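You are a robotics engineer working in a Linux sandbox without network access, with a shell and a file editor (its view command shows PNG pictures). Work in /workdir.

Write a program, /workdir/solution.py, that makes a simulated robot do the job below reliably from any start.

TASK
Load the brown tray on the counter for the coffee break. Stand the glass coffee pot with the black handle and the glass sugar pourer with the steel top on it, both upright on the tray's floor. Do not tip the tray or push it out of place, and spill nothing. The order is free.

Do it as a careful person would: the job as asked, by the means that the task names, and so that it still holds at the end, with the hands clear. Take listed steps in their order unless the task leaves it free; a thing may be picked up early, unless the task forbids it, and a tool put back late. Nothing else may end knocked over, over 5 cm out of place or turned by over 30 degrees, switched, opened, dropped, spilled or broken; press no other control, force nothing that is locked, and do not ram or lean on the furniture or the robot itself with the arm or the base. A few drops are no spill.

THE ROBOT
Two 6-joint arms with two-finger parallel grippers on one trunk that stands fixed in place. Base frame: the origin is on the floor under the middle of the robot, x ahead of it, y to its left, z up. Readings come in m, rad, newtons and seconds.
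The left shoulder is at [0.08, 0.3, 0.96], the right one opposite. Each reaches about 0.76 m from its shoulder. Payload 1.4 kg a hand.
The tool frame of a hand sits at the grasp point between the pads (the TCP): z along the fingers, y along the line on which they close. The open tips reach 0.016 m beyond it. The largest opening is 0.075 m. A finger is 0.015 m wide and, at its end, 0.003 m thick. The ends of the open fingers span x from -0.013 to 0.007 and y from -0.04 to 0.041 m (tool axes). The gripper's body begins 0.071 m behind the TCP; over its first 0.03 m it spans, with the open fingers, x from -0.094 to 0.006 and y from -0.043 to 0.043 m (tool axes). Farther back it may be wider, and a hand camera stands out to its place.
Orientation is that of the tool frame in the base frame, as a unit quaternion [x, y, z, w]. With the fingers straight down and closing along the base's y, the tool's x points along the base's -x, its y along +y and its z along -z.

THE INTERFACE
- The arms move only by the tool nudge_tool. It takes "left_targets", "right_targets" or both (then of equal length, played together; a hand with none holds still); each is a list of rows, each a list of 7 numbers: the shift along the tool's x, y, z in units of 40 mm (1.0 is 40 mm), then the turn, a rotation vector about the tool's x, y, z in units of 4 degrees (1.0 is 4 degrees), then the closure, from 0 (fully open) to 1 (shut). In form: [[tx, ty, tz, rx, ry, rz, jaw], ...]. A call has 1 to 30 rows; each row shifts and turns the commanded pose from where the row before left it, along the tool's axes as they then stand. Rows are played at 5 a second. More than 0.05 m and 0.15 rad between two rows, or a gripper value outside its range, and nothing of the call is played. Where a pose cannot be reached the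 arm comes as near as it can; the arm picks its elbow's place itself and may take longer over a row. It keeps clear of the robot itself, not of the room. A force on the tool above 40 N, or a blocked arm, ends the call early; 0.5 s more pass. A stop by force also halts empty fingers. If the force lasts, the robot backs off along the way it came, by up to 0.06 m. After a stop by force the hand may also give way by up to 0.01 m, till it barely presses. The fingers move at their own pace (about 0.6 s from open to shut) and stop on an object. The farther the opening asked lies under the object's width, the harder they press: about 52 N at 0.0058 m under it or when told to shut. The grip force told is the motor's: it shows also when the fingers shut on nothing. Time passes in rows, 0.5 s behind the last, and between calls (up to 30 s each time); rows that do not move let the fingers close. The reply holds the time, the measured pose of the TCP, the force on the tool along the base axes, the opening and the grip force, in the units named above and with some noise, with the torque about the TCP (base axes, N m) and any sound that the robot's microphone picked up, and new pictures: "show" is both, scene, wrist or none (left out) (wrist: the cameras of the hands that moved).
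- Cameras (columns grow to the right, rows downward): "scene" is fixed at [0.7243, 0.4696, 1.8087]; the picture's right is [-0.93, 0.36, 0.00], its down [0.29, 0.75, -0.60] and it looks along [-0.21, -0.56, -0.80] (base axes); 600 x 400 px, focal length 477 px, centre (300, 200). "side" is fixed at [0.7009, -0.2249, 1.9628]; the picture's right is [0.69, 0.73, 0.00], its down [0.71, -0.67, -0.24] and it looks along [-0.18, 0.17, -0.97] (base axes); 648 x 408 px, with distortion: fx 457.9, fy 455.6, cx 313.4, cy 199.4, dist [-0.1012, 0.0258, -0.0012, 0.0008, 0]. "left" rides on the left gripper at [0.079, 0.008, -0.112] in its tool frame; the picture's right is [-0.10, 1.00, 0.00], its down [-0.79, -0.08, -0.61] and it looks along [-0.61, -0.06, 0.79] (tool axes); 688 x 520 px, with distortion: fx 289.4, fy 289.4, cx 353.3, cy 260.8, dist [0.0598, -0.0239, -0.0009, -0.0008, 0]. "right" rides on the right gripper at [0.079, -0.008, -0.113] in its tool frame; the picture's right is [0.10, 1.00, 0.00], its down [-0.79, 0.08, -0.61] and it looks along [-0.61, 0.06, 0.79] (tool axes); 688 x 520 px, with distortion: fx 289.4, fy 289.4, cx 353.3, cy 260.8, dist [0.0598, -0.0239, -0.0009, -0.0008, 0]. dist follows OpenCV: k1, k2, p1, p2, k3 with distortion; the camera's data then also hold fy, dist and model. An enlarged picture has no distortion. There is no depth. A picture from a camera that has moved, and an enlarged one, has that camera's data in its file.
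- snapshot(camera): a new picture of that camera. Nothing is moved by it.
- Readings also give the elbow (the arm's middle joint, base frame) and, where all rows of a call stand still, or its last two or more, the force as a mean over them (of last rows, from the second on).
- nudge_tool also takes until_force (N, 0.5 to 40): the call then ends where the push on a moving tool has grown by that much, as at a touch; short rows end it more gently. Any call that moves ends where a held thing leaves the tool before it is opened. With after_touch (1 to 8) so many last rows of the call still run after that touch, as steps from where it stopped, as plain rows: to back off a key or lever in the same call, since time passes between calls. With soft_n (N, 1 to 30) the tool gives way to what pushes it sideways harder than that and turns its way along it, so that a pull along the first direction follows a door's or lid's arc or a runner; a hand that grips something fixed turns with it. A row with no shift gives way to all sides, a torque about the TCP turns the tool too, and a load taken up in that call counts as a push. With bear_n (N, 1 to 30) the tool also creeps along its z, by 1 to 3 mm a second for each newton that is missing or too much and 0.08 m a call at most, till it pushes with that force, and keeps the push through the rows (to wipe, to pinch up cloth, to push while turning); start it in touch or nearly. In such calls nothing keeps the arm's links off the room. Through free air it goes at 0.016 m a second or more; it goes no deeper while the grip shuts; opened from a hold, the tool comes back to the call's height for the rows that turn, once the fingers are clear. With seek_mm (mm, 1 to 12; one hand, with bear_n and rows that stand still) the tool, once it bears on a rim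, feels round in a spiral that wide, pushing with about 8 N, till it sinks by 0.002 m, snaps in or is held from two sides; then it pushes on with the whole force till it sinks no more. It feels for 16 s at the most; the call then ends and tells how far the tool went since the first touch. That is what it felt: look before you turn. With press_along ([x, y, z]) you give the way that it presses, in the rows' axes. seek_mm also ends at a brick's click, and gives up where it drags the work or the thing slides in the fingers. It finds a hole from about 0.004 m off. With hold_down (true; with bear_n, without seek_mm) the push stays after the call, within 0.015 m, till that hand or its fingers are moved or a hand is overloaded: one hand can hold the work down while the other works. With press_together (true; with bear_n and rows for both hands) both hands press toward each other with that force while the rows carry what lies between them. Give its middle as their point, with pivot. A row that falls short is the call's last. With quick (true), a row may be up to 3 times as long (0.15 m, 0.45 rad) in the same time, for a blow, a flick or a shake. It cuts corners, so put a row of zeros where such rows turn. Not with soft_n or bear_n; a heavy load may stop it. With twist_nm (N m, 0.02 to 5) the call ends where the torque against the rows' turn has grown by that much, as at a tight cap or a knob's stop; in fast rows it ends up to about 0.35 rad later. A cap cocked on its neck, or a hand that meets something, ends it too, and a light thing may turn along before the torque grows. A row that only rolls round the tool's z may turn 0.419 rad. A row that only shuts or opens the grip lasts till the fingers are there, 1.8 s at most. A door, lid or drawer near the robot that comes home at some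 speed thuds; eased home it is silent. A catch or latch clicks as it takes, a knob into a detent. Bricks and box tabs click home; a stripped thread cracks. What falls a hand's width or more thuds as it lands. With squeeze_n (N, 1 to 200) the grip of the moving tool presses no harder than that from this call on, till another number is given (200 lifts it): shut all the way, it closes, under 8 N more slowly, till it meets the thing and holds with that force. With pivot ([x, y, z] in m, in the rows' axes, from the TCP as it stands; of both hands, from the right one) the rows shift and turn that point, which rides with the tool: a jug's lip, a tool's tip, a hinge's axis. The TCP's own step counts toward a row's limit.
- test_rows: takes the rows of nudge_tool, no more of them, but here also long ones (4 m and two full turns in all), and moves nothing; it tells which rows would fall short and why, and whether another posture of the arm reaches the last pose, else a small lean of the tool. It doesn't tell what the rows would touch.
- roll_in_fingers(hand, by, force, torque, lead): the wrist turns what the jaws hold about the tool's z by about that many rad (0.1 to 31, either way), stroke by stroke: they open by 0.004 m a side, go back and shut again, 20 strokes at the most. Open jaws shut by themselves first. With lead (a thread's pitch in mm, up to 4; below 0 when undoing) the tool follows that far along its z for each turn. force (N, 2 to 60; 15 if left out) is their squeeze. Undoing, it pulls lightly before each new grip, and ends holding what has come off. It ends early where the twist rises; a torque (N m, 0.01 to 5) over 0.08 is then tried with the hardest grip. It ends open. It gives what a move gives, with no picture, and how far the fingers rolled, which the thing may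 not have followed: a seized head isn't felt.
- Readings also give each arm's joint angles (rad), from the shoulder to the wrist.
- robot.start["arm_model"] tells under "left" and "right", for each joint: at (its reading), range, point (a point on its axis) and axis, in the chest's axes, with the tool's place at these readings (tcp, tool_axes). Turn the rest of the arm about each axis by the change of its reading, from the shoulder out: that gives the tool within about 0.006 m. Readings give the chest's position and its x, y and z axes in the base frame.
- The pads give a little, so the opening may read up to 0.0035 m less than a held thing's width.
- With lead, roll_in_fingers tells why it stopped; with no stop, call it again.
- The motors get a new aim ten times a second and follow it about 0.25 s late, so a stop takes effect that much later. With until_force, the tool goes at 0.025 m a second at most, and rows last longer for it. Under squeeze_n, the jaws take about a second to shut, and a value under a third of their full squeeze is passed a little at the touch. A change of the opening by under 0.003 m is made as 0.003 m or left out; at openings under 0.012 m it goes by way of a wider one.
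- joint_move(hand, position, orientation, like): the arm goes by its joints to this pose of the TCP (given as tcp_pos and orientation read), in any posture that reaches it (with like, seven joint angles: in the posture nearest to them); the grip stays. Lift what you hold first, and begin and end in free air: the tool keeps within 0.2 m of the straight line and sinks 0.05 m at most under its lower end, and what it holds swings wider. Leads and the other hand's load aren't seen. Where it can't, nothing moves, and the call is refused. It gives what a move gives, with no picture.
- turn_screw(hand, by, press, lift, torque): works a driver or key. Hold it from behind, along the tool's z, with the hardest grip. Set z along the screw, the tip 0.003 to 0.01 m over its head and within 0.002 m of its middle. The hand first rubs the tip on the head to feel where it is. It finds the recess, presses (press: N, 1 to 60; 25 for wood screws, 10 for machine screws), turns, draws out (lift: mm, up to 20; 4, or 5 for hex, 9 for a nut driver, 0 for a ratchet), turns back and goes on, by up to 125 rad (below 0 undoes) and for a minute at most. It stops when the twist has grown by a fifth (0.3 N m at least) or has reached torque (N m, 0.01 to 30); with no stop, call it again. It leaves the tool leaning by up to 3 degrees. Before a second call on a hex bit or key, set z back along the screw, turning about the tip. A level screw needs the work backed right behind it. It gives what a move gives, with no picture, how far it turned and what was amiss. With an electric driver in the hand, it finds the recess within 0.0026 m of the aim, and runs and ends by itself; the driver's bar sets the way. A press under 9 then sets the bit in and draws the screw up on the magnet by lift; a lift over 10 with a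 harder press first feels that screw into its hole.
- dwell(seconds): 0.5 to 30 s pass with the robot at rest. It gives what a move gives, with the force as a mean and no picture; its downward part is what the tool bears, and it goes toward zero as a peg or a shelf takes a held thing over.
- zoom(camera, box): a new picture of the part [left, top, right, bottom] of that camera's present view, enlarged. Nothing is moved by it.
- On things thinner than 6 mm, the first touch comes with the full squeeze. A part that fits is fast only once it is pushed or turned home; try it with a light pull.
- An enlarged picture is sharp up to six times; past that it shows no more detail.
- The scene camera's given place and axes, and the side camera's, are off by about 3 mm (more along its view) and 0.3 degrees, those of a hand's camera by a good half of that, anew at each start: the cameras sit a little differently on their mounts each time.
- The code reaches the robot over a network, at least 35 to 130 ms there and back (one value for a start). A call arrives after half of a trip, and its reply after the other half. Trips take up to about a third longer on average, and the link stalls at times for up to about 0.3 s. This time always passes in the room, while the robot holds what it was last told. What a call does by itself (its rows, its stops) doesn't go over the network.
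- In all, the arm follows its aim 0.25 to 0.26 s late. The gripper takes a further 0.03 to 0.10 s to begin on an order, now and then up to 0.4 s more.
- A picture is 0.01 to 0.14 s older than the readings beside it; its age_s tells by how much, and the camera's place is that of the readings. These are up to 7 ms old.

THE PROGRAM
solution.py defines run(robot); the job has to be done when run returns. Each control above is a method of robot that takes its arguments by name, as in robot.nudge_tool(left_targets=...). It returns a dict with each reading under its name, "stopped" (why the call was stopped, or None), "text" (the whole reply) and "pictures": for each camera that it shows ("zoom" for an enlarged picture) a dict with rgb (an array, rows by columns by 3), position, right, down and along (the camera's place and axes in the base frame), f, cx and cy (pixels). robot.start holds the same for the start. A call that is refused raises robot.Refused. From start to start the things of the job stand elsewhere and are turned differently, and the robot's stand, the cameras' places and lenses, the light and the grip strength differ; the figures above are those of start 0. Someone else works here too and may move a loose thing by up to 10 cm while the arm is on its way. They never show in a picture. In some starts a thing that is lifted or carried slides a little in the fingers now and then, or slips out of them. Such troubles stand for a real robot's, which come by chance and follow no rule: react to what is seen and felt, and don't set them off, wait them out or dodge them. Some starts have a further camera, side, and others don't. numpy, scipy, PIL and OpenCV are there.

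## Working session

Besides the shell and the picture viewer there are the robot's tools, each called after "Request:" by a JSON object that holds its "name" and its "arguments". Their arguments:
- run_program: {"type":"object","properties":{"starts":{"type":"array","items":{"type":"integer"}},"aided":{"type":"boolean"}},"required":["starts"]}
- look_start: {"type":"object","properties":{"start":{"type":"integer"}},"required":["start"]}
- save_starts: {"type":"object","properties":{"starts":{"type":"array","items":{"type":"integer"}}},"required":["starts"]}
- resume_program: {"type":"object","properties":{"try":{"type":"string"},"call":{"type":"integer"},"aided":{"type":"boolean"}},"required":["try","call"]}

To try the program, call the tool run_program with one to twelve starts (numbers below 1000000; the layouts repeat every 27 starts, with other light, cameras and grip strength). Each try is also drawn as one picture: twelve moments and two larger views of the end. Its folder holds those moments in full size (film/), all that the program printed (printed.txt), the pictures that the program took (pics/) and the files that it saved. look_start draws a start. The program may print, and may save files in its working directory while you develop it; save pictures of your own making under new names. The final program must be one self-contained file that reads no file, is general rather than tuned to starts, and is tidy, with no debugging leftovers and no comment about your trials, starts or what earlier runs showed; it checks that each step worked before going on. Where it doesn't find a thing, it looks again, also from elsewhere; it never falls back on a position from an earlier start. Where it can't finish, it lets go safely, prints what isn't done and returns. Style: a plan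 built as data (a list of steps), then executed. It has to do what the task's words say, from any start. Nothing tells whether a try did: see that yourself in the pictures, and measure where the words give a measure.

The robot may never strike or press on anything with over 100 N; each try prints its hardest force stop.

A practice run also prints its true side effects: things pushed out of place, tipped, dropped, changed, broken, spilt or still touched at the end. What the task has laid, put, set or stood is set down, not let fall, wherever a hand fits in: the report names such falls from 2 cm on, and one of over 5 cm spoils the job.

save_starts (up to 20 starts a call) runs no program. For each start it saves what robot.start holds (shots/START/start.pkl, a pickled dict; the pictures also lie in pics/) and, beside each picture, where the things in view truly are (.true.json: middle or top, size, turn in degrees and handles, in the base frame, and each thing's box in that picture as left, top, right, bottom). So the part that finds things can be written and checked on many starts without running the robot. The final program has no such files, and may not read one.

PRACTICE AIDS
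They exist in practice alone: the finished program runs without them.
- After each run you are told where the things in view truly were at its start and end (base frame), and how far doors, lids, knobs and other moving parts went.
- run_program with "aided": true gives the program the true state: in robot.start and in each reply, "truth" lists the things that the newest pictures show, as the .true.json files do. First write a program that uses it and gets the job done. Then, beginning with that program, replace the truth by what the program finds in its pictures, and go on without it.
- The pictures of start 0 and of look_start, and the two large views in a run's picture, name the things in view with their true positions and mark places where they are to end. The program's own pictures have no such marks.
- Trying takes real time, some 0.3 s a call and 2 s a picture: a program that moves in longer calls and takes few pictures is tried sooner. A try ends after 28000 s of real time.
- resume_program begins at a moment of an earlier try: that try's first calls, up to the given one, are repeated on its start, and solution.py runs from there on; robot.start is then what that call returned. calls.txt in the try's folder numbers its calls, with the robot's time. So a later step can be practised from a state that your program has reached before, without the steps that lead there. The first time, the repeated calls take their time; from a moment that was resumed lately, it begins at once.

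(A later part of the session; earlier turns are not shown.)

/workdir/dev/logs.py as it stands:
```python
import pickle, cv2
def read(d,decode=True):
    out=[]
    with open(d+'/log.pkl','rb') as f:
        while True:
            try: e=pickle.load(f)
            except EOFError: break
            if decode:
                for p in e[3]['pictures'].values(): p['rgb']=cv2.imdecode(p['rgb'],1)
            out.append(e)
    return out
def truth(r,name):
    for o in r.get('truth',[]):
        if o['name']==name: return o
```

```bash
cd /workdir/dev && cat arm.py
```

```text
# ---------------------------------------------------------------- arms

STIFFNESS = np.array([80.0, 80.0, 80.0, 10.0, 10.0, 10.0])        # of the joints, N m / rad
FRICTION = np.radians([0.18, 0.0, 0.0, 0.0, 0.25, 0.24])          # how far a turning joint trails
LEVER_FRICTION = np.radians([0.0, 1.8, 1.65, 4.8, 0.0, 0.0])      # and more, for each metre that the hand stands out
FLEX = 0.0009                                                     # what the links give unseen, m / N
HAND_CENTRE = np.array([0.0, 0.0, -0.11])
WRIST = np.array([[-0.044, 0, -0.11], [-0.08, 0, -0.17], [-0.044, 0, -0.24]])
BALL = 0.05 * unit(np.array(list(itertools.product((-1, 0, 1), repeat=3))))


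class Setback(Exception):
    """A step did not turn out as planned."""


def tool_axes(heading, tilt):
    """Fingers pointing along `heading`, raised by `tilt` degrees from straight down, closing level."""
    return turn(np.multiply.outer(heading, UP)) @ turn([0, -np.radians(tilt), 0]) @ np.diag([-1.0, 1.0, -1.0])


class Arm:
    """One arm. `aim` is its command, `read` what its motors tell; `skew` leads from there to where the tool truly is."""

    def __init__(self, robot, side):
        self.robot, self.side = robot, side
        model = robot.start["arm_model"][side]
        chest = Pose(robot.start["chest position"], np.transpose(robot.start["chest axes"]))
        self.used = np.linalg.norm(model["axis"], axis=1) > 0.5
        self.rest, self.limits, points, axes = (np.array(model[k])[self.used] for k in ("at", "range", "point", "axis"))
        self.points, self.joint_axes = chest.place(points), unit(axes @ chest.axes.T)
        self.rest_tool = chest @ Pose(model["tcp"], np.transpose(model["tool_axes"]))
        self.skew, self.jaw = standing(0, 0, 0), 0.0
        self.weight, self.centre, self.bias = 0.0, np.zeros(3), np.zeros(6)
        self.aim = None
        self.take(robot.start)

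    def take(self, reply):
        value = {key[len(self.side) + 1:]: item for key, item in reply.items() if key.startswith(self.side + "_")}
        self.read = Pose(value["tcp_pos"], Rotation.from_quat(value["orientation"]).as_matrix())
        self.angles = self.solve(self.read, np.array(value["joint angles"])[self.used])
        self.opening, self.elbow = value["width"], np.array(value["elbow"])

    @property
    def pose(self):
        return (self.read @ self.skew).moved(-FLEX * self.weight * UP)

    @pose.setter
    def pose(self, seen):
        self.skew = self.read.inverse() @ seen.moved(FLEX * self.weight * UP)

    def forward(self, angles):
        """The tool's pose and the Jacobian at these angles."""
        frame, places, axes = standing(0, 0, 0), [], []
        for point, axis, spin in zip(self.points, self.joint_axes, turn(self.joint_axes * (angles - self.rest)[:, None])):
            places.append(frame.place(point))
            axes.append(frame.axes @ axis)
            frame = frame @ Pose(point - spin @ point, spin)
        tool = frame @ self.rest_tool
        return tool, np.vstack([np.cross(axes, tool.at - places).T, np.transpose(axes)])

    def solve(self, goal, angles):
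        """The joint angles, near `angles`, that bring the tool closest to `goal`."""
        weights = np.repeat([1.0, 0.2], 3)
        for _ in range(40):
            tool, jacobian = self.forward(angles)
            miss, jacobian = goal.offset(tool) * weights, jacobian * weights[:, None]
            if np.linalg.norm(miss) < 2e-5:
                break
            step = jacobian.T @ np.linalg.solve(jacobian @ jacobian.T + 1e-4 * np.eye(6), miss)
            angles = np.clip(angles + step * min(1, 0.4 / np.abs(step).max()), *self.limits.T)
        return angles

    def spare_reach(self, at, axes):
        """How much farther the elbow could stretch, for one or many poses of the tool."""
        base, shoulder, elbow, wrist, swivel, flange = self.points
        along = self.rest_tool.axes[:, 2]
        swivel = flange + along * ((swivel - flange) @ along)
        centre = at + axes @ self.rest_tool.inverse().place(swivel)
        out = unit((centre - base) * [1, 1, 0])
        link = unit(out * (axes[..., 2] * out).sum(-1, keepdims=True) + UP * axes[..., 2])
        root = base * [1, 1, 0] + out * np.linalg.norm((shoulder - base)[:2]) + UP * shoulder
        span = np.linalg.norm(centre - link * np.linalg.norm(swivel - wrist) - root, axis=-1)
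        return np.linalg.norm(elbow - shoulder) + np.linalg.norm(wrist - elbow) - span

    def levers(self, angles, point):
        """The lever that a weight at this point of the tool has on each joint."""
        tool, jacobian = self.forward(angles)
        return jacobian.T @ np.r_[UP, np.cross(tool.axes @ point, UP)]

    def sag(self, angles):
        """How far each joint gives under each newton in the hand."""
        return self.levers(angles, self.centre) / STIFFNESS

    def aim_at(self, angles, turning, load):
        """The command that holds these angles against a load, and against friction where joints are `turning`."""
        friction = FRICTION + LEVER_FRICTION * np.abs(self.levers(angles, HAND_CENTRE))
        return self.forward(angles + load * self.sag(angles) + self.bias + friction * np.tanh(turning / 0.003))[0]

    def anchor(self):
        """Sets the command to where the tool is, if it is not known: at the start, and after a stop."""
        if self.aim is None:
            self.aim, like = self.read, np.zeros(len(self.used))
            like[self.used] = self.angles
            with suppress(self.robot.Refused):
                self.take(self.robot.joint_move(hand=self.side, position=self.aim.at.tolist(), like=like.tolist(),
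                                                orientation=Rotation.from_matrix(self.aim.axes).as_quat().tolist()))

    def rows_through(self, aims, pace):
        """Rows that lead the command through `aims`, by at most `pace` each, easing in and out."""
        knots = [self.aim, *aims]
        legs = [b.offset(a) for a, b in zip(knots, knots[1:])]
        run = np.r_[0, np.cumsum([extent(leg, 0.35) + 1e-6 for leg in legs])]
        count = min(int(np.ceil(1.3 * run[-1] / pace)), 21)
        share = np.arange(1, count + 1) / count
        rows = []
        for at in run[-1] * (share - 0.3 * np.sin(2 * np.pi * share) / (2 * np.pi)):
            index = min(np.searchsorted(run, at), len(legs)) - 1
            step = legs[index] * (at - run[index]) / (run[index + 1] - run[index])
            aim = knots[index].moved(step[:3], step[3:])
            local = self.aim.inverse() @ aim
            rows.append([*(local.at / 0.04).tolist(), *(np.degrees(turn_of(local.axes)) / 4).tolist(), self.jaw])
            self.aim = aim
        return rows

    def pause(self, count):
        return [[0.0] * 6 + [self.jaw]] * count

    def play(self, rows):
        aim, self.aim = self.aim, None
        reply = self.robot.nudge_tool(**{self.side + "_targets": rows})
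        self.take(reply)
        if reply["stopped"]:
            raise Setback(reply["stopped"])
        self.aim = aim

    def move(self, goal, pace, unload=False):
        """Goes straight to `goal`; with `unload`, hands the weight over to what lies beneath.

        A load travels a little high and sinks onto the goal, so that friction helps to bear it there:
        an arm at rest far below its command would count as blocked.
        """
        self.anchor()
        start, path = self.read, [self.angles]
        way = (goal.moved(FLEX * self.weight * UP) @ self.skew.inverse()).offset(start)
        for share in np.linspace(0, 1, 2 + int(extent(way, 0.35) / 0.03))[1:]:
            path.append(self.solve(start.moved(share * way[:3], share * way[3:]), path[-1]))
        load = self.weight * (1.0 if unload else 1.1)
        aims = [self.aim_at(angles, turning, load) for angles, turning in zip(path, np.gradient(path, axis=0))]
        rows = self.rows_through(aims, pace) + self.pause(2)
        self.weight *= not unload
        rest = self.aim_at(path[-1], -self.weight * self.sag(path[-1]), self.weight)
        self.play(rows + self.rows_through([rest], 0.012) + self.pause(2 * bool(self.weight)))
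        if not unload:
            self.learn(path[-1] - self.angles)

    def learn(self, short):
        """Takes what the joints fell short by as a hint at the load, unless something has held them up."""
        if np.abs(short).max() < 0.025:
            sag = self.sag(self.angles)
            more = 0.6 * short @ sag / (sag @ sag) if self.weight else 0.0
            self.weight += more
            self.bias = np.clip(self.bias + 0.4 * (short - more * sag), -0.008, 0.008)

    def reach(self, goal, pace, within):
        for _ in range(3):
            self.move(goal, pace)
            if extent(goal.offset(self.pose), 0.15) < within:
                return

    def grip(self, jaw):
        self.anchor()
        self.jaw = jaw
        self.play(self.pause(3))

    def view(self):
        view = View(self.robot.snapshot(camera=self.side)["pictures"][self.side], 1.2)
        hide_gripper(view, self.read, self.opening)
        view.camera = self.pose @ self.read.inverse() @ view.camera
        return view

    def hide_in(self, view):
        """Masks the hand and forearm in a fixed camera's picture."""
        hide_gripper(view, self.pose, self.opening)
        wrist = self.pose.place(WRIST)
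        for centres in (wrist, np.array([wrist[-1], self.elbow])):
            view.hide((centres[:, None] + BALL).reshape(-1, 3))
```

```bash
cd /workdir/dev && cat job.py
```

```text
# ---------------------------------------------------------------- things

@dataclass(eq=False)
class Thing:
    name: str
    outline: object          # its edges, as seen from a place
    height: float
    size: float              # radius of a ball that holds it
    turns: object            # the turns that make it look different
    sweep: tuple             # outline, turns and tile for a search of the whole counter
    sure: float              # a fit this good needs no second search
    discs: tuple = ()        # its footprint: (x, y, radius), the body first
    grips: tuple = ()        # (distance from its axis, height, tilt of the fingers), the best first
    width: float = 0.0       # between the fingers
    weight: float = 0.0
    pose: Pose = None
    arm: Arm = None
    grip: tuple = None
    spot: Pose = None        # where it is to stand
    held: Pose = None        # its pose in the tool's frame
    loaded: bool = False

    @property
    def round(self):
        return len(self.turns) == 1

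    @property
    def radius(self):
        return self.discs[0][2]

    @property
    def in_hand(self):
        return self.held is not None and abs(self.arm.opening - self.width) < 0.009

    def tool_at(self, pose):
        distance, height, tilt = self.grip
        return pose @ Pose([distance, 0, height], tool_axes(np.pi, tilt))


def make_things():
    tray_turns = np.radians(np.arange(-90, 90, 3))
    tray = Thing("tray", tray_outline, TRAY_HEIGHT, 0.15, tray_turns, (tray_outline, tray_turns[::2], 0.15), 0.5)
    pot = Thing("coffee pot", pot_outline, 0.143, 0.12, np.radians(np.arange(-180, 180, 5)), (collar_outline, [0], 0.075),
                0.45, ((0, 0, 0.0585), (0.08, 0, TUBE), (HANDLE[-1, 0], 0, TUBE)), ((0.065, 0.107, 72), (0.065, 0.11, 79)), 0.016, 3.3)
    pourer = Thing("sugar pourer", pourer_outline, 0.135, 0.07, [0], (pourer_outline, [0], 0.075),
                   0.42, ((0, 0, 0.034),), ((0, 0.06, 57), (0, 0.077, 64), (0, 0.095, 71), (0, 0.113, 78)), 0.058, 4.25)
    return tray, pot, pourer


# ---------------------------------------------------------------- choosing places
# A place is a row of x, y and yaw. Each gap that it leaves costs the more, the narrower it is.

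CARRY_HEIGHT = TRAY_HEIGHT + 0.012
HAND_DISCS = [(back, side * across, radius) for side in (1, -1) for back, across, radius in
              ((-0.008, 0.036, 0.008), (0.012, 0.04, 0.011), (0.035, 0.046, 0.014), (0.06, 0.053, 0.018))]
HAND_DISCS += [(0.1, 0, 0.05), (0.15, 0, 0.05)]
WALL_GAPS = np.array([0.01, 0.013, 0.016, 0.019, 0.023, 0.028, 0.035])


def place_of(pose):
    return np.array([[*pose.at[:2], pose.yaw]])


def aloft(x, y, yaw):
    return standing(x, y, COUNTER + CARRY_HEIGHT, yaw)


def wrapped(angle):
    return (angle + np.pi) % (2 * np.pi) - np.pi


def tightness(gap):
    return np.exp(np.minimum(-gap / 0.005, 30))


def disc_at(places, along, across=0.0):
    return places[:, :2] + (along * radial(places[:, 2]) + across * radial(places[:, 2] + np.pi / 2))[:, :2]


def wall_gaps(tray, points, radius):
    """From discs to the inner faces of the tray's two nearer walls."""
    return TRAY_HALF - TRAY_WALL - radius - np.abs((points - tray.at[:2]) @ tray.axes[:2, :2])


def crowding(thing, grip, places, other, other_places):
    """The cost of a held thing and its hand at each of `places`, beside `other` at each of `other_places`."""
    discs = [*thing.discs, *((grip[0] + back, across, radius) for back, across, radius in HAND_DISCS)]
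    gap = np.inf
    for mine, theirs in itertools.product(discs, other.discs):
        gap = np.minimum(gap, cdist(disc_at(places, *mine[:2]), disc_at(other_places, *theirs[:2])) - mine[2] - theirs[2])
    return tightness(gap - 0.003)


def strain(thing, grip, places):
    """The cost of stretching the arm and bending its wrist to hold a thing high over each of `places`."""
    distance, height, tilt = grip
    at = np.c_[disc_at(places, distance), np.full(len(places), COUNTER + height + CARRY_HEIGHT + 0.052)]
    spare = thing.arm.spare_reach(at, tool_axes(places[:, 2] + np.pi, tilt + 8))
    bend = wrapped(places[:, 2] - np.arctan2(*(thing.arm.points[0] - at).T[1::-1]))
    return tightness(spare - 0.008) + 0.1 * bend ** 2 + 0.1 * thing.grips.index(grip)


def yaws_for(thing, xy):
    """Turns of a thing at `xy` that point its grip roughly at its arm."""
    return np.arctan2(*(thing.arm.points[0, :2] - xy)[::-1]) + np.radians(np.arange(-35, 36, 7))


def spots(thing, grip, tray, start):
    """The likelier places in the tray for a thing that comes from `start`, and their costs."""
    rows = (np.r_[half - WALL_GAPS, WALL_GAPS - half] for half in TRAY_HALF - TRAY_WALL - thing.radius)
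    grid = tray.at[:2] + np.array(list(itertools.product(*rows))) @ tray.axes[:2, :2].T
    places = np.array([[*xy, yaw] for xy, yaw in itertools.product(grid, yaws_for(thing, tray.at[:2]))])
    cost = tightness(wall_gaps(tray, places[:, :2], thing.radius)).sum(1) + strain(thing, grip, places)
    if not thing.round:
        along, _, radius = thing.discs[-1]
        inside = wall_gaps(tray, disc_at(places, along), radius).min(1)
        cost += tightness(np.maximum(inside, -inside - TRAY_WALL - 2 * radius)) + 0.25 * (inside < 0)
    cost += 0.3 * np.linalg.norm(places[:, :2] - start[:, :2], axis=1)
    keep = cost < cost.min() + 1.0
    return places[keep], cost[keep]


def best_spot(thing, grip, start, tray, other):
    """The cost and place in the tray that suit a thing coming from `start`, with room left for `other`."""
    places, cost = spots(thing, grip, tray, start)
    way = np.c_[places[:, :2] - start[:, :2], wrapped(places[:, 2] - start[:, 2])]
    cost += np.max([crowding(thing, grip, start + share * way, other, place_of(other.pose))[:, 0]
                    for share in np.linspace(0.125, 1, 8)], axis=0)
    if not other.loaded:
        theirs, their_cost = spots(other, other.grips[-1], tray, place_of(other.pose))
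        cost += (their_cost[:, None] + crowding(other, other.grips[-1], theirs, thing, places)).min(0)
    return cost.min(), places[cost.argmin()]


# ---------------------------------------------------------------- the job

FAIR = 0.33
SMALL_TURNS = np.radians(np.arange(-36, 37, 3))      # partly hidden, the tray would also fit a quarter turn off
FAR_SPANS = ([-5, -2.5, 0, 2.5, 5], [-4, 0, 4], [-4, 0, 4], [-0.018, -0.009, 0, 0.009, 0.018])
NEAR_SPANS = ([0], [-5, -2.5, 0, 2.5, 5], [0], [-0.005, 0, 0.005])


class Job:
    def __init__(self, robot):
        self.robot = robot
        self.arms = [Arm(robot, side) for side in ("left", "right")]
        self.cameras = {name: View(picture) for name, picture in robot.start["pictures"].items() if name in ("scene", "side")}
        self.drifts = {name: np.zeros(3) for name in self.cameras}
        self.tray, *self.things = make_things()

    def other(self, thing):
        return next(other for other in self.things if other is not thing)

    def upright(self, thing, pose):
        """A thing stood up at the place of `pose`, on whatever lies under it."""
        inside = thing is not self.tray and wall_gaps(self.tray.pose, pose.at[:2], 0).min() > 0
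        return standing(*pose.at[:2], COUNTER + TRAY_FLOOR * inside, pose.yaw)

    # ------------------------------------------------------------ seeing

    def fixed_view(self, name, picture, blur):
        view = View(picture, blur)
        view.camera = view.camera.moved(self.drifts[name])
        for arm in self.arms:
            arm.hide_in(view)
        return view

    def sight(self, thing, guess):
        """Fits a thing near `guess` in enlarged pictures of the fixed cameras, and merges the fits."""
        turns, reach, leeway = ([0], 0.018, [0.006, 0.006, 0.004]) if thing.in_hand else (thing.turns, 0.025, [1, 1, 1e-4])
        fits, middle = {}, guess.place(UP * thing.height / 2)
        for name, view in self.cameras.items():
            centre = view.project(middle)
            half = view.focal[0] * (thing.size + reach) / np.linalg.norm(middle - view.camera.at)
            if view.shows(centre):
                box = np.clip([centre - half, centre + half], 0, view.size).astype(int).ravel().tolist()
                close = self.fixed_view(name, self.robot.zoom(camera=name, box=box)["pictures"]["zoom"], 1.5)
                fits[name] = match_standing(close, thing.outline, guess, turns, reach)
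        best = best_of([Fit(guess, 0.0), *fits.values()])
        if best.quality < FAIR:
            return best
        fits = {name: fit for name, fit in fits.items()
                if fit.quality > max(FAIR, 0.6 * best.quality) and extent(fit.pose.offset(best.pose), 0.12) < 0.025}
        pose = merged(list(fits.values()), [self.cameras[name].camera.at for name in fits], guess, leeway)
        if thing is self.tray and thing.pose is None:
            self.drifts.update({name: pose.at - fit.pose.at for name, fit in fits.items()})
        return Fit(pose, best.quality)

    def guesses(self, thing):
        if thing.pose is not None:
            yield thing.pose
        for name in self.cameras:
            view = self.fixed_view(name, self.robot.snapshot(camera=name)["pictures"][name], 1.0)
            yield from sweep(view, *thing.sweep)[:3]

    def search(self, thing):
        """The best fit of a thing: where it last was, or else anywhere on the counter."""
        best = Fit(thing.pose, 0.0)
        for guess in self.guesses(thing):
            best = best_of([best, self.sight(thing, self.upright(thing, guess))])
            if best.quality > thing.sure:
                break
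        return best

    def follow(self, thing):
        """Brings a thing's place up to date if it can be seen; gives how far it has moved, or None."""
        fit, before = self.search(thing), thing.pose
        if fit.quality < FAIR:
            return None
        thing.pose = standing(*fit.pose.at, fit.pose.yaw)
        step = thing.pose.offset(before or thing.pose)
        return np.linalg.norm(step[:3]) + thing.size * abs(step[5])

    def find(self, thing):
        """Finds a thing in the fixed cameras or else, with the hands held elsewhere, in theirs too."""
        if self.follow(thing) is not None:
            return
        fits = []
        for arm in self.arms:
            arm.move(Pose([0.4, 0.55 * arm.points[0, 1], COUNTER + 0.22], tool_axes(0.0, 25)), 0.03)
            view = arm.view()
            fits += [match_standing(view, thing.outline, self.upright(thing, guess), thing.turns, 0.03)
                     for guess in sweep(view, *thing.sweep)[:3]]
            best = best_of(fits)
            thing.pose = self.upright(thing, best.pose)
            found = self.follow(thing) is not None or best.quality > thing.sure
            self.park(arm)
            if found:
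                return
        raise Setback(f"the {thing.name} is not to be seen")

    def hand_view(self, thing, guess):
        view = thing.arm.view()
        hide_walls(view, self.tray.pose, guess.at)
        return view

    def match(self, thing, view, guess, spans, reach):
        rolls, pitches, yaws, ranges = spans
        return match_close(view, thing.outline, guess, (rolls, pitches, [0] if thing.round else yaws, ranges), reach)

    def home_in(self, thing, spans, reach):
        """Sees with the hand's camera where the tool truly is beside the thing."""
        arm, fit = thing.arm, self.match(thing, self.hand_view(thing, thing.pose), thing.pose, spans, reach)
        tool = thing.pose @ fit.pose.inverse() @ arm.pose
        if fit.quality < 0.4 or np.linalg.norm(tool.at - arm.pose.at) > reach:
            raise Setback(f"the hand does not see the {thing.name} where it was")
        arm.pose = tool

    def check_hold(self, thing):
        """Makes sure that the thing is in the fingers, and sees how it sits there; gives its pose."""
        if not thing.in_hand:
            raise Setback(f"the {thing.name} is not in the fingers")
        arm, guess = thing.arm, thing.arm.pose @ thing.held
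        view = self.hand_view(thing, guess)
        fit = refine(view, thing.outline, guess, guess, [0.003] * 3 + [0.02] * 3, (6, 5, 4, 3, 2, 2))
        for spans, reach in ((NEAR_SPANS, 0.02), (FAR_SPANS, 0.06)):
            if fit.quality < 0.5:
                slipped = self.match(thing, view, guess, spans, reach)
                fit = slipped if slipped.quality > fit.quality + 0.08 else fit
        if fit.quality > FAIR:
            thing.held = arm.pose.inverse() @ fit.pose
        arm.centre = thing.held.place(UP * thing.height / 2)
        return arm.pose @ thing.held

    # ------------------------------------------------------------ moving

    def park(self, arm):
        arm.move(Pose([0.35, arm.points[0, 1], COUNTER + 0.13], tool_axes(0.0, 65)), 0.03)

    def bring(self, thing, pose, pace, within):
        """Brings the held thing to `pose`, seeing after each move how it sits in the fingers."""
        for _ in range(3):
            thing.arm.move(pose @ thing.held.inverse(), pace)
            miss = extent(pose.offset(self.check_hold(thing)) * [1, 1, 0.7, 1, 1, not thing.round], 0.1)
            if miss < within:
                return
        if miss > 0.012:
            raise Setback(f"the {thing.name} does not get where it should")

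    # ------------------------------------------------------------ steps

    def raise_hands(self, _):
        for arm in self.arms:
            if arm.pose.at[2] < COUNTER + 0.06:
                arm.move(Pose([min(arm.pose.at[0], 0.36), arm.pose.at[1], COUNTER + 0.09], arm.pose.axes), 0.03)
            self.park(arm)

    def survey(self, thing):
        for each in (self.tray, *self.things):
            self.find(each)
        self.tray.turns = SMALL_TURNS
        self.tray.sweep = (tray_outline, self.tray.pose.yaw + SMALL_TURNS[::2], self.tray.size)
        for each, arm in zip(sorted(self.things, key=lambda each: -each.pose.at[1]), self.arms):
            each.arm = each.arm or arm
            each.loaded = wall_gaps(self.tray.pose, each.pose.at[:2], each.radius).min() > -0.006

    def choose(self, thing):
        """Picks the grip, the side to come from and the place in the tray."""
        other, options = self.other(thing), []
        yaws = yaws_for(thing, thing.pose.at[:2]) if thing.round else [thing.pose.yaw]
        starts = np.array([[*thing.pose.at[:2], yaw] for yaw in yaws])
        for grip in thing.grips:
            costs = strain(thing, grip, starts) + crowding(thing, grip, starts, other, place_of(other.pose))[:, 0]
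            start = starts[[costs.argmin()]]
            cost, spot = best_spot(thing, grip, start, self.tray.pose, other)
            options.append((costs.min() + cost, grip, start[0], spot))
        _, thing.grip, start, spot = min(options, key=lambda option: option[0])
        thing.pose = standing(*thing.pose.at, start[2])
        thing.spot = standing(*spot[:2], COUNTER + TRAY_FLOOR, spot[2])

    def approach(self, thing):
        """Comes up to the thing in stages, seeing at each that it still stands there."""
        arm = thing.arm
        for back, rise, spans, reach in ((0.11, 0.015, FAR_SPANS, 0.06), (0.06, 0.0, NEAR_SPANS, 0.02)):
            arm.reach(thing.tool_at(thing.pose).moved(back * thing.pose.axes[:, 0] + rise * UP), 0.025, 0.006)
            seen = self.search(thing)
            if seen.quality > thing.sure and np.linalg.norm(seen.pose.at - thing.pose.at) > 0.02:
                raise Setback(f"the {thing.name} has moved")
            self.home_in(thing, spans, reach)
        for back in (0.032, 0.014, 0.0, 0.0):
            arm.reach(thing.tool_at(thing.pose).moved(back * thing.pose.axes[:, 0]), 0.012, 0.0025)
            self.home_in(thing, NEAR_SPANS, 0.02)
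            if np.linalg.norm(thing.tool_at(thing.pose).at - arm.pose.at) < 0.003:
                return

    def grasp(self, thing):
        thing.held = thing.arm.pose.inverse() @ thing.pose
        thing.arm.grip(1.0)
        self.check_hold(thing)

    def lift(self, thing):
        now = self.check_hold(thing)
        thing.arm.weight = thing.weight
        self.bring(thing, aloft(*place_of(now)[0]), 0.008, 0.005)

    def carry(self, thing):
        """Goes up to the tray, sees that the thing still hangs clear of the rim, and crosses it."""
        start = place_of(thing.arm.pose @ thing.held)[0]
        way = np.r_[thing.spot.at[:2] - start[:2], wrapped(thing.spot.yaw - start[2])]
        places = start + np.linspace(0, 1, 50)[:, None] * way
        outside = np.linalg.norm(np.minimum(wall_gaps(self.tray.pose, places[:, :2], -TRAY_WALL), 0), axis=1)
        last_clear = places[max(np.argmax(outside < thing.radius + 0.012) - 1, 0)]
        if np.linalg.norm(last_clear[:2] - start[:2]) > 0.03:
            self.bring(thing, aloft(*last_clear), 0.014, 0.006)
        self.bring(thing, aloft(*places[-1]), 0.014, 0.007)

    def line_up(self, thing):
        """Sees the tray and the held thing in the same cameras, and brings it right over its place."""
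        arm, other = thing.arm, self.other(thing)
        for _ in range(3):
            now = arm.pose @ thing.held
            if max(self.follow(each) or 0.0 for each in (self.tray, other)) > 0.006:
                spot = best_spot(thing, thing.grip, place_of(now), self.tray.pose, other)[1]
                thing.spot = standing(*spot[:2], COUNTER + TRAY_FLOOR, spot[2])
            seen = self.sight(thing, now)
            if seen.quality > FAIR:
                arm.pose = arm.pose.moved(seen.pose.at - now.at)
            if np.linalg.norm((arm.pose @ thing.held).at[:2] - thing.spot.at[:2]) < 0.016:
                return
            self.carry(thing)
        raise Setback(f"the {thing.name} does not come over its place")

    def set_down(self, thing):
        """Lowers the thing straight onto its place; a next try, if one is needed, keeps farther from the walls."""
        spot = thing.spot
        thing.spot = spot.moved(0.004 * unit((self.tray.pose.at - spot.at) * [1, 1, 0]))
        self.bring(thing, aloft(*place_of(spot)[0]).moved(-0.004 * UP), 0.007, 0.003)
        self.bring(thing, spot.moved(0.012 * UP), 0.007, 0.005)
        thing.arm.move(spot.moved(-0.002 * UP) @ thing.held.inverse(), 0.006, unload=True)
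        now = self.check_hold(thing)
        if now.at[2] - spot.at[2] > 0.014 or now.lean > np.radians(7):
            raise Setback(f"the {thing.name} does not stand flat")

    def let_go(self, thing):
        arm = thing.arm
        if thing.held is not None:
            now = arm.pose @ thing.held
            thing.pose, thing.held = standing(*now.at, now.yaw), None
        arm.weight = 0.0
        arm.grip(0.0)
        if arm.pose.at[0] > 0.4:
            arm.move(arm.pose.moved(-0.11 * unit(arm.pose.axes[:, 2] * [1, 1, 0]) + 0.01 * UP), 0.015)
        self.park(arm)

    def confirm(self, thing):
        self.survey(thing)
        if not thing.loaded:
            raise Setback(f"the {thing.name} does not stand in the tray")

    def put_back(self, thing):
        """Stands what is still in the fingers where it was taken from."""
        thing.spot = thing.pose
        for action in (self.lift, self.carry, self.set_down):
            action(thing)


# ---------------------------------------------------------------- the plan

Step = namedtuple("Step", "action thing")
SETBACKS = 12


def make_plan(job):
    plan = [Step(job.raise_hands, None), Step(job.survey, None)]
    for thing in job.things:
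        plan += [Step(action, thing) for action in (job.choose, job.approach, job.grasp, job.lift, job.carry,
                                                    job.line_up, job.set_down, job.let_go, job.confirm)]
    return plan


def after_setback(job, plan, thing):
    """The steps that are left: on from the lift if the thing is still held, else from a new look at the counter."""
    if thing is not None and thing.in_hand:
        return plan[plan.index(Step(job.lift, thing)):]
    return plan if thing is None else [Step(job.let_go, thing)] + plan[1:]


def execute(job, steps):
    """Does the steps; gives the one that met a setback, if any did."""
    for step in steps:
        try:
            if step.thing is None or not step.thing.loaded:
                step.action(step.thing)
        except (Setback, job.robot.Refused) as setback:
            print(f"{step.action.__name__}: {setback}")
            return step
    return None


def run(robot):
    job = Job(robot)
    steps = plan = make_plan(job)
    for _ in range(SETBACKS):
        failed = execute(job, steps)
        if failed is None and all(thing.loaded for thing in job.things):
            print("Both things stand on the tray.")
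            return
        steps = after_setback(job, plan, failed and failed.thing)
    if failed and failed.thing:
        if failed.thing.in_hand:
            execute(job, [Step(job.put_back, failed.thing)])
        execute(job, [Step(job.let_go, failed.thing)])
    print("Not on the tray:", ", ".join(thing.name for thing in job.things if not thing.loaded))
```

```bash
cd /workdir/dev && cat rec.py trailer.py mock.py camerr.py; ls /workdir; ls /workdir/* -d; ls /workdir/tries 2>/dev/null | tail -20
```

```text
import pickle as _pk, cv2 as _cv
class Rec:
    def __init__(s,robot):
        s._r=robot; s.start=robot.start; s.Refused=robot.Refused; s._f=open('log.pkl','wb'); s.tag=''; s.n=0; s.last_truth=robot.start.get('truth'); s._put('start',{},robot.start)
    def _put(s,name,kw,r):
        r=dict(r)
        r['pictures']={c:{k:(_cv.imencode('.png',v)[1] if k=='rgb' else v) for k,v in p.items()} for c,p in r.get('pictures',{}).items()}
        _pk.dump((s.tag,name,kw,r),s._f); s._f.flush()
    def __getattr__(s,name):
        def call(**kw):
            r=getattr(s._r,name)(**kw); s.n+=1; s._put(name,kw,r)
            if r.get('truth'): s.last_truth=r['truth']
            return r
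        return call


# ======== development wrapper ========
np.set_printoptions(precision=1,suppress=True,linewidth=220)
_U=np.array([1e3,1e3,1e3,57.3,57.3,57.3])
_N={'tray':'fruit tray','coffee pot':'glass carafe','sugar pourer':'sugar pourer'}
_log=open('diag.txt','w'); _T={}
def _say(*a): print(*a,file=_log,flush=True)
def _true(job,thing):
    for o in job.robot.last_truth or []: _T[o['name']]=o
    o=_T.get(_N[thing.name])
    if not o: return None,None
    y=np.radians(o['yaw']); c=np.array(o['centre'])
    if o['name']=='glass carafe': c=c-.03*radial(np.array(y))
    return standing(c[0],c[1],c[2]-thing.height/2,y),o
def _err(job,thing,pose):
    t,o=_true(job,thing)
    if t is None or pose is None: return '' if pose is None else 'at %s yaw %.0f lean %.1f'%(pose.at*1e3,np.degrees(pose.yaw),np.degrees(pose.lean))
    return 'err %s yaw %.1f lean %.1f/%d foot %.3f'%((pose.at-t.at)*1e3,0 if thing.round else np.degrees(wrapped(2*(pose.yaw-t.yaw))/2),np.degrees(pose.lean),o['tilt'],o['foot_top_z'][0])
def _wrap(cls,name,after):
    f=getattr(cls,name)
    def g(self,*a,**k):
        r=f(self,*a,**k); after(self,r,*a); return r
    g.__name__=name; setattr(cls,name,g)
_ms=match_standing; _q=[]
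def match_standing(*a):
    r=_ms(*a); _q.append(round(float(r.quality),2)); return r
def _sight(j,r,t,*a):
    _say('   sight',t.name,_q,_err(j,t,r.pose)); _q.clear()
_wrap(Job,'sight',_sight)
_mc=match_close; _rf=refine; _hq=[]
def match_close(*a):
    r=_mc(*a); _hq.append(round(float(r.quality),2)); return r
def refine(*a):
    r=_rf(*a)
    if a[4][0]==0.003: _hq.append('L%.2f'%r.quality)
    return r
def _home(j,r,t,*a):
    _say('   home',_hq,'skew',t.arm.pose.offset(t.arm.read)*_U); _hq.clear()
_wrap(Job,'home_in',_home)
_H={}
def _hold(j,r,t):
    d=(t.arm.pose@t.held).offset(t.arm.pose@_H.get(t.name,t.held))*_U; _H[t.name]=t.held
    _say('   hold',*_hq,'d',d[:5],'w %.4f'%t.arm.opening,_err(j,t,r)); _hq.clear()
_wrap(Job,'check_hold',_hold)
_wrap(Arm,'move',lambda s,r,g,*a:_say('   move miss',g.offset(s.pose)*_U,'W %.2f'%s.weight,'#%d'%s.robot.n))
def _step(name):
    f=getattr(Job,name)
    def g(self,t):
        _say(name.upper(),t.name if t else '','#%d'%self.robot.n); self.robot.tag=name+' '+(t.name if t else '')
        sp=t.spot if t else None
        if name=='grasp': _H.pop(t.name,None)
        try: r=f(self,t)
        except Setback as s:
            _say('  SETBACK',s,_hq,_err(self,t,t.pose) if t else ''); raise
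        if name=='choose': _say('   grip',t.grip,'spot',t.spot.at*1e3,'%.0f'%np.degrees(t.spot.yaw))
        if name=='set_down':
            _say('   vs spot',_err(self,t,sp),'tray',_err(self,self.tray,self.tray.pose)[:22])
        return r
    g.__name__=name; setattr(Job,name,g)
for _n in 'survey choose approach grasp lift carry line_up set_down let_go confirm put_back'.split(): _step(_n)
_run=run
def run(robot):
    _run(Rec(robot))
"""Offline smoke test: ideal arm with sag, vision stubbed from a true state."""
import sys,glob,pickle,json,os,random
os.chdir('/tmp')
src=open('/workdir/solution.py').read()
G={}; exec(compile(src,'solution.py','exec'),G); globals().update({k:v for k,v in G.items() if not k.startswith('__')})
class Mock:
    class Refused(Exception): pass
    def __init__(s,n,trouble):
        s.start=pickle.load(open(f'/workdir/shots/{n}/start.pkl','rb')); s.trouble=trouble; T={}
        for f in glob.glob(f'/workdir/shots/{n}/pics/*.true.json'):
            j=json.load(open(f)); j=j if isinstance(j,list) else j.get('things',j.get('truth'))
            for o in j: T[o['name']]=o
        def tp(o):
            y=np.radians(o['yaw']); c=np.array(o['centre'])
            if o['name']=='glass carafe': c=c-.03*radial(np.array(y))
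            return standing(c[0],c[1],.91,y)
        s.P={G['tray_outline']:tp(T['fruit tray']),G['pot_outline']:tp(T['glass carafe']),G['pourer_outline']:tp(T['sugar pourer'])}
        s.A={k:Arm(s,k) for k in('left','right')}; s.aim={k:a.read for k,a in s.A.items()}; s.at=dict(s.aim); s.w={k:.075 for k in s.A}; s.held={}; s.n=0; s.t=0
    def reply(s,stopped=None):
        r={'stopped':stopped,'text':'','pictures':{},'time':s.t}; s.n+=1
        for k,a in s.A.items():
            a.angles=a.solve(s.at[k],a.angles); q=np.zeros(7); q[a.used]=a.angles
            r.update({k+'_tcp_pos':s.at[k].at,k+'_orientation':Rotation.from_matrix(s.at[k].axes).as_quat(),k+'_joint angles':q,k+'_width':s.w[k],k+'_elbow':s.start[k+'_elbow']})
        return r
    def settle(s,k):
        a=s.A[k]; q=a.solve(s.aim[k],a.angles)
        if k in s.held:
            o,h=s.held[k]; a.centre=h.place(UP*.07)
            for W in np.linspace(3.3 if o is G['pot_outline'] else 4.25,0,30):
                t=a.forward(q-W*a.sag(q-W*a.sag(q)))[0]; s.P[o]=t@h
                if s.P[o].at[2]>=.91+.004*(wall_gaps(s.P[G['tray_outline']],s.P[o].at[:2],0).min()>0): break
            s.at[k]=t
        else: s.at[k]=a.forward(q)[0]
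    def joint_move(s,hand,position,orientation,like):
        s.aim[hand]=Pose(position,Rotation.from_quat(orientation).as_matrix()); s.settle(hand); return s.reply()
    def nudge_tool(s,**kw):
        (key,rows),=kw.items(); k=key.split('_')[0]; assert 1<=len(rows)<=30; json.dumps(rows); s.t+=.5+.2*len(rows)
        for r in rows:
            assert np.linalg.norm(r[:3])*.04<=.05 and np.radians(np.linalg.norm(r[3:6])*4)<=.15,r
            s.aim[k]=s.aim[k]@Pose(np.array(r[:3])*.04,turn(np.radians(r[3:6])*4))
        s.settle(k); stop=None
        if rows[-1][6]==0: s.w[k]=.075; s.held.pop(k,None)
        elif s.w[k]==.075:
            s.w[k]=0
            for o,w in((G['pot_outline'],.016),(G['pourer_outline'],.061)):
                if np.linalg.norm((s.P[o].at-s.at[k].at)[:2])<.08: s.held[k]=(o,s.at[k].inverse()@s.P[o]); s.w[k]=w
        elif k in s.held and random.random()<s.trouble:
            stop='trouble'; s.aim[k]=s.at[k]
            if random.random()<.5:
                o,_=s.held.pop(k); s.w[k]=0; s.P[o]=standing(*s.P[o].at[:2],.91,s.P[o].yaw)
            s.settle(k)
        return s.reply(stop)
    def snapshot(s,camera):
        p=dict(s.start['pictures'][camera]); p['rgb']=p['rgb'][:40,:40]; return {'pictures':{camera:p}}
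    def zoom(s,camera,box): json.dumps(box); return {'pictures':{'zoom':s.snapshot(camera)['pictures'][camera]}}
for n,trouble in eval(sys.argv[1]):
    M=Mock(n,trouble); random.seed(n)
    def seen(o): return M.P[G['pot_outline'] if o is G['collar_outline'] else o]
    G['match_standing']=lambda v,o,g,*a:Fit(seen(o),.7 if np.linalg.norm(seen(o).at-g.at)<.04 else .1)
    G['match_close']=G['refine']=lambda v,o,g,*a:Fit(Pose(seen(o).at,g.axes) if o is G['pourer_outline'] else seen(o),.7)
    G['sweep']=lambda v,o,*a:[seen(o)]
    G['run'](M); print(n,M.n,'calls',round(M.t),'s',[(1e3*wall_gaps(M.P[G['tray_outline']],M.P[G[o]].at[:2],r)).round() for o,r in(('pot_outline',.0585),('pourer_outline',.034))])
import sys,pickle,numpy as np
from logs import read,truth
exec(open('vision.py').read())
np.set_printoptions(precision=1,suppress=True,linewidth=200)
H={'fruit tray':(0.03,tray_outline),'glass carafe':(0.143,pot_outline),'sugar pourer':(0.135,pourer_outline)}
def tp(o):
    y=np.radians(o['yaw']); c=np.array(o['centre'])
    if o['name']=='glass carafe': c=c-.03*radial(np.array(y))
    return standing(c[0],c[1],c[2]-H[o['name']][0]/2,y)
if __name__=='__main__':
  L=read('../runs/'+sys.argv[1]); T={}
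  for c in('scene','side'):
    if c in L[0][3]['pictures']: p=L[0][3]['pictures'][c]; print(c,np.array(p['position'])*1e3,p['f'])
  for i,(tag,name,kw,r) in enumerate(L[:int(sys.argv[2])]):
    for o in r.get('truth',[]): T[o['name']]=o
    if name!='zoom': continue
    v=View(r['pictures']['zoom'],1.5)
    n=min(H,key=lambda n:np.linalg.norm(v.project(tp(T[n]).place(UP*H[n][0]/2))-v.size/2)); g=tp(T[n])
    f=match_standing(v,H[n][1],g,[0],0.02)
    print(i,tag[:7],kw['camera'],n,'q %.2f'%f.quality,(f.pose.at-g.at)*1e3,'lean %.1f/%d'%(np.degrees(f.pose.lean),T[n]['tilt']),'at',g.at*1e3)
dev
pics
runs
shots
solution.py
start0
view
/workdir/dev
/workdir/pics
/workdir/runs
/workdir/shots
/workdir/solution.py
/workdir/start0
/workdir/view
```

```bash
cd /workdir/dev && mkdir -p v4 && cp vision.py arm.py job.py trailer.py mock.py v4/ && ls ../runs | tail -40 | tr '\n' ' '; for r in 025_start4 025_start7 025_start34 017_start10 017_start15 017_start19 017_start25; do echo "== $r"; grep -E "^(GRASP|LIFT|CARRY|LINE_UP|SET_DOWN)|hold|vs spot|sight (coffee|sugar).*lean [0-9.]*/[0-9]* foot 0.9[3-9]" ../runs/$r/diag.txt | awk '/^GRASP/{p=1} p{print} /vs spot/{p=0}' | sed -e 's/hold.*w 0/hold w 0/' | awk '/^(GRASP|LINE_UP)/{print; getline; print; next} /vs spot/{print}' ; done
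```

```text
008_start7 009_start7 010_start7 011_start7 012_start5 013_start5 014_start5 015_start0 015_start1 015_start10 015_start25 015_start4 015_start7 016_start10 016_start15 016_start19 016_start25 016_start4 016_start7 017_start10 017_start15 017_start19 017_start25 017_start4 017_start7 018_start4 019_start4 020_start4 021_start4 021_start7 022_start4 023_start4 024_start4 025_start31 025_start34 025_start4 025_start7 026_start31 027_start31 028_start31 == 025_start4
GRASP coffee pot #31
   hold w 0.0162 err [ 0.3 -2.1 -0.3] yaw -0.4 lean 0.3/0 foot 0.910
LINE_UP coffee pot #40
   sight coffee pot [0.64, 0.61] err [ 3.3 -0.3 -2.3] yaw 1.3 lean 1.5/4 foot 0.938
   vs spot err [ 1.7  1.9 -3.5] yaw 0.3 lean 0.0/2 foot 0.914 tray err [ 7. -1. -0.] yaw 
GRASP sugar pourer #79
   hold w 0.0 lean 0.5/0 foot 0.910
LINE_UP sugar pourer #88
   sight sugar pourer [0.57, 0.22] err [ 5.2 -1.5  0.6] yaw 0.0 lean 1.1/1 foot 0.952
   vs spot err [ 4.3 -0.8 -0.5] yaw 0.0 lean 0.0/1 foot 0.914 tray err [ 6.9 -0.9 -0. ] y
== 025_start7
GRASP coffee pot #29
   hold w 0.0160 err [-6.6  0.9  0.6] yaw -0.7 lean 1.0/0 foot 0.910
LINE_UP coffee pot #36
   sight coffee pot [0.73, 0.73] err [-3.4  3.  -1.2] yaw 0.4 lean 0.8/1 foot 0.947
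   vs spot err [-3.6  1.7 -2.5] yaw -0.5 lean 0.0/2 foot 0.913 tray err [-0.3  2.8 -0. ] y
GRASP sugar pourer #71
   hold w 0.0 lean 0.0/0 foot 0.910
LINE_UP sugar pourer #84
   sight sugar pourer [0.63, 0.12] err [-1.9  3.5 -0.7] yaw 0.0 lean 1.1/1 foot 0.952
   vs spot err [-0.3  3.1 -0.5] yaw 0.0 lean 0.0/0 foot 0.914 tray err [-0.2  2.6 -0. ] y
== 025_start34
GRASP coffee pot #29
   hold w 0.8 lean 1.4/1 foot 0.910
LINE_UP coffee pot #38
   sight coffee pot [0.73, 0.71] err [-4.3  1.7 -0.6] yaw -0.3 lean 0.9/1 foot 0.949
   vs spot err [-5.1  2.5 -0.5] yaw 0.5 lean 0.0/0 foot 0.914 tray err [-2.9  0.6  0. ] y
GRASP sugar pourer #73
   hold w 0.0 lean 0.1/0 foot 0.910
LINE_UP sugar pourer #82
   sight sugar pourer [0.54, 0.14] err [-2.4  2.1 -1.2] yaw 0.0 lean 0.2/0 foot 0.952
   vs spot err [-2.1  2.7 -0.5] yaw 0.0 lean 0.0/0 foot 0.914 tray err [-4.2  1.7  0. ] y
== 017_start10
GRASP coffee pot #29
   hold w 0.8 lean 0.5/0 foot 0.910
GRASP coffee pot #57
   hold w 0.9 lean 0.9/0 foot 0.910
LINE_UP coffee pot #66
   sight coffee pot [0.47, 0.43] err [ 1.3 -2.9 -0. ] yaw -4.1 lean 1.0/3 foot 0.947
   vs spot err [ 1.4  1.2 -0.5] yaw -0.4 lean 0.0/1 foot 0.913 tray err [-1.3  1.2 -0. ] y
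GRASP sugar pourer #103
   hold w 0.0 lean 0.1/0 foot 0.910
LINE_UP sugar pourer #110
   sight sugar pourer [0.44, 0.59] err [-0.6  0.9 -1.7] yaw 0.0 lean 0.7/1 foot 0.955
   vs spot err [ 0.3  0.  -0.5] yaw 0.0 lean 0.0/0 foot 0.914 tray err [-1.2  1.  -0. ] y
== 017_start15
GRASP coffee pot #29
   hold w 0.2 lean 0.4/0 foot 0.910
LINE_UP coffee pot #38
   sight coffee pot [0.72, 0.6] err [-1.1 -2.   0. ] yaw -0.5 lean 0.5/1 foot 0.950
   vs spot err [ 0.4  0.4 -0.5] yaw 0.7 lean 0.0/1 foot 0.913 tray err [-0.5 -3.9  0. ] y
GRASP sugar pourer #75
   hold w 0.0 lean 0.0/0 foot 0.910
LINE_UP sugar pourer #82
   sight sugar pourer [0.53, 0.17] err [-0.6 -2.9 -1. ] yaw 0.0 lean 0.2/0 foot 0.957
   vs spot err [-2.1 -3.8 -0.5] yaw 0.0 lean 0.0/1 foot 0.914 tray err [ 2.  -3.5 -0. ] y
== 017_start19
GRASP coffee pot #50
   hold w 0.0156 err [-1.4  3.1 -0.8] yaw -0.6 lean 0.6/0 foot 0.910
LINE_UP coffee pot #59
   sight coffee pot [0.73, 0.72] err [0.5 4.7 0.5] yaw -0.2 lean 1.3/2 foot 0.949
   vs spot err [ 0.   3.8 -1.5] yaw -0.4 lean 0.0/2 foot 0.911 tray err [3.1 5.3 0. ] yaw 
GRASP sugar pourer #94
   hold w 0.0 lean 0.0/0 foot 0.910
LINE_UP sugar pourer #101
   sight sugar pourer [0.36, 0.5] err [ 2.   5.5 -0.5] yaw 0.0 lean 0.4/0 foot 0.960
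   vs spot err [ 0.2  4.5 -0.5] yaw 0.0 lean 0.0/0 foot 0.914 tray err [ 3.2  4.9 -0. ] y
== 017_start25
GRASP coffee pot #29
   hold w 0.4 lean 0.4/0 foot 0.910
LINE_UP coffee pot #36
   sight coffee pot [0.69, 0.7] err [-2.7  5.3 -0.1] yaw -0.2 lean 0.7/1 foot 0.953
   vs spot err [-3.2  4.8 -0.5] yaw -0.1 lean 0.0/1 foot 0.913 tray err [-0.4  4.  -0. ] y
GRASP sugar pourer #71
   hold w 0.0 lean 0.3/0 foot 0.910
LINE_UP sugar pourer #80
   sight sugar pourer [0.59, 0.21] err [-1.8  3.9 -1.5] yaw 0.0 lean 0.7/1 foot 0.952
   vs spot err [-1.3  4.9 -0.5] yaw 0.0 lean 0.0/0 foot 0.914 tray err [ 0.6  5.3 -0. ] y
```

```bash
cd /workdir/dev && python3 camerr.py 025_start31 30 | head -24; cat logs.py pz.py; cat t3.py | head -40
```

```text
scene [ 497.8  664.7 1604.7] 541.0
side [ 337.1  163.  1922.6] 358.2
8 survey  scene fruit tray q 0.85 [-6.7  8.   0. ] lean 1.1/0 at [ 649. -212.  910.]
9 survey  side fruit tray q 0.85 [ 1.5 -0.8  0. ] lean 0.8/0 at [ 649. -212.  910.]
11 survey  scene glass carafe q 0.77 [-8.5  7.5  0. ] lean 0.4/0 at [632.  140.  910.5]
12 survey  side glass carafe q 0.61 [-4.3 -1.9  0. ] lean 1.0/0 at [632.  140.  910.5]
14 survey  scene sugar pourer q 0.54 [-6.7  9.9  0. ] lean 0.4/0 at [ 666.  -397.   909.5]
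15 survey  side sugar pourer q 0.56 [ 1.6 -0.4  0. ] lean 0.2/0 at [ 666.  -397.   909.5]
17 approac scene glass carafe q 0.78 [-8.5  7.5  0. ] lean 0.4/0 at [632.  140.  910.5]
18 approac side glass carafe q 0.61 [-4.2 -2.2  0. ] lean 1.1/0 at [632.  140.  910.5]
21 approac scene glass carafe q 0.75 [-8.5  7.5  0. ] lean 0.4/0 at [632.  140.  910.5]
22 approac side glass carafe q 0.61 [-4.3 -2.1  0. ] lean 1.1/0 at [632.  140.  910.5]
import pickle, cv2
def read(d,decode=True):
    out=[]
    with open(d+'/log.pkl','rb') as f:
        while True:
            try: e=pickle.load(f)
            except EOFError: break
            if decode:
                for p in e[3]['pictures'].values(): p['rgb']=cv2.imdecode(p['rgb'],1)
            out.append(e)
    return out
def truth(r,name):
    for o in r.get('truth',[]):
        if o['name']==name: return o
import cv2,numpy as np,sys
from logs import read
ims=[]
for a in sys.argv[1:]:
    d,idx=a.split(':'); L=read('../runs/'+d)
    for i in idx.split(','):
        for c,p in L[int(i)][3]['pictures'].items():
            im=p['rgb'][:,:,::-1]
            if c in('left','right'): im=im[::-1,::-1][:,84:604]
            s=380/max(im.shape[:2]); im=cv2.resize(im,None,fx=s,fy=s,interpolation=cv2.INTER_AREA)
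            t=np.zeros((380,380,3),np.uint8); t[:im.shape[0],:im.shape[1]]=im[:380,:380]
            cv2.putText(t,f'{d[4:]} {i}',(5,15),0,.5,(0,255,255)); ims.append(t)
while len(ims)%4: ims.append(np.zeros((380,380,3),np.uint8))
cv2.imwrite('../view/p.png',np.vstack([np.hstack(ims[i:i+4]) for i in range(0,len(ims),4)]))
import sys,glob,time; sys.path.insert(0,'dev')
from draw import *; from mont import mont; from logs import *
np.set_printoptions(precision=1,suppress=True,linewidth=200)
name='sugar pourer'; side='right'; out=pourer_outline
ims=[]
for d in sorted(glob.glob('runs/007_start*')):
    for tag,fn,kw,r in read(d):
        if tag==name and fn=='nudge_tool': last=r
        if tag==name and (fn=='nudge_tool' or kw.get('camera')=='right'):
            o=truth(last,name); z=fn=='zoom'; v=View(r['pictures']['zoom' if z else side],1.8 if z else 1.2); t=true_pose(o)
            tool=Pose(last[side+'_tcp_pos'],Rotation.from_quat(last[side+'_orientation']).as_matrix())
            hide_gripper(v,tool,last[side+'_width']); t0=time.time()
            f=match_close(v,out,t,([-5,-2.5,0,2.5,5],[-4,0,4],[0],[-.018,-.012,-.006,0,.006,.012,.018]),.04)
            true_tool=t@f.pose.inverse()@tool
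            print(d[9:],'q %.2f'%f.quality,'tool err',true_tool.offset(tool)*[1e3,1e3,1e3,57,57,57])
            if z:
                e=f.pose.inverse().place(v.camera.at); u=unit(np.cross(UP,e)); fw=unit(e*[1,1,0])
                U,W=np.meshgrid(np.arange(-45,45,.25),np.arange(150,-20,-.25))
                m=v.project(f.pose.place(1e-3*(U[...,None]*u+W[...,None]*UP))).astype(np.float32)
                im=cv2.remap(v.rgb[:,:,::-1].copy(),m[...,0],m[...,1],cv2.INTER_CUBIC)
                s=out(e)[:,0]; k=(e@fw)/((e-s)@fw); q=e+(s-e)*k[:,None]
                for a,b in zip(q@u,q[:,2]): cv2.circle(im,(int(a*4e3+180),int(600-b*4e3)),1,(0,255,0),-1)
                ims.append(im)
mont(ims[:5],5,'view/right.png')
```

```bash
cd /workdir/dev && head -20 ../runs/025_start31/diag.txt; python3 pz.py 025_start31:8,9 025_start4:8,9 025_start7:8,9 025_start34:8,9 017_start10:8,9 017_start15:8,9
```

```text
   move miss [ 0.   0.1  2.4 -0.  -0.1 -0. ] W 0.00 #2
   move miss [ 0.  -0.3 -0.7 -0.1 -0.2 -0.1] W 0.00 #3
   move miss [-0.7  0.   1.8 -0.  -0.2  0.1] W 0.00 #5
   move miss [ 1.4  0.2 -0.7  0.   0.1  0. ] W 0.00 #6
SURVEY  #6
   sight tray [0.78, 0.88] err [-9.6  1.1 -0. ] yaw 0.3 lean 1.0/0 foot 0.910
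   sight coffee pot [0.77, 0.62] err [-9.   1.2 -0.5] yaw 0.0 lean 0.5/0 foot 0.910
   sight sugar pourer [0.55, 0.55] err [-3.6  3.   0.5] yaw 0.0 lean 0.1/0 foot 0.910
CHOOSE coffee pot #15
   grip (0.065, 0.11, 79) spot [ 651.8 -186.3  914. ] 153
APPROACH coffee pot #15
   move miss [-0.8  0.6 -1.2  0.   0.1  0.3] W 0.00 #16
   sight coffee pot [0.78, 0.62] err [-9.1  1.1 -0.5] yaw 0.0 lean 0.5/0 foot 0.910
   home [0.7] skew [ -1.3   6.5 -19.3   3.    3.2  -1. ]
   move miss [-0.9  0.7 -1.9  0.4  0.4  0. ] W 0.00 #20
   sight coffee pot [0.76, 0.62] err [-8.9  1.3 -0.5] yaw 0.0 lean 0.5/0 foot 0.910
   home [0.65] skew [ -0.3   4.6 -19.9   2.9   3.3  -1.1]
   move miss [ 0.7  1.1  1.4 -0.  -0.2  0. ] W 0.00 #24
   home [0.58] skew [ -0.3   4.7 -20.2   2.5   3.5  -1.2]
   move miss [-0.1  1.2 -1.2  0.2  0.4  0.1] W 0.00 #26
```

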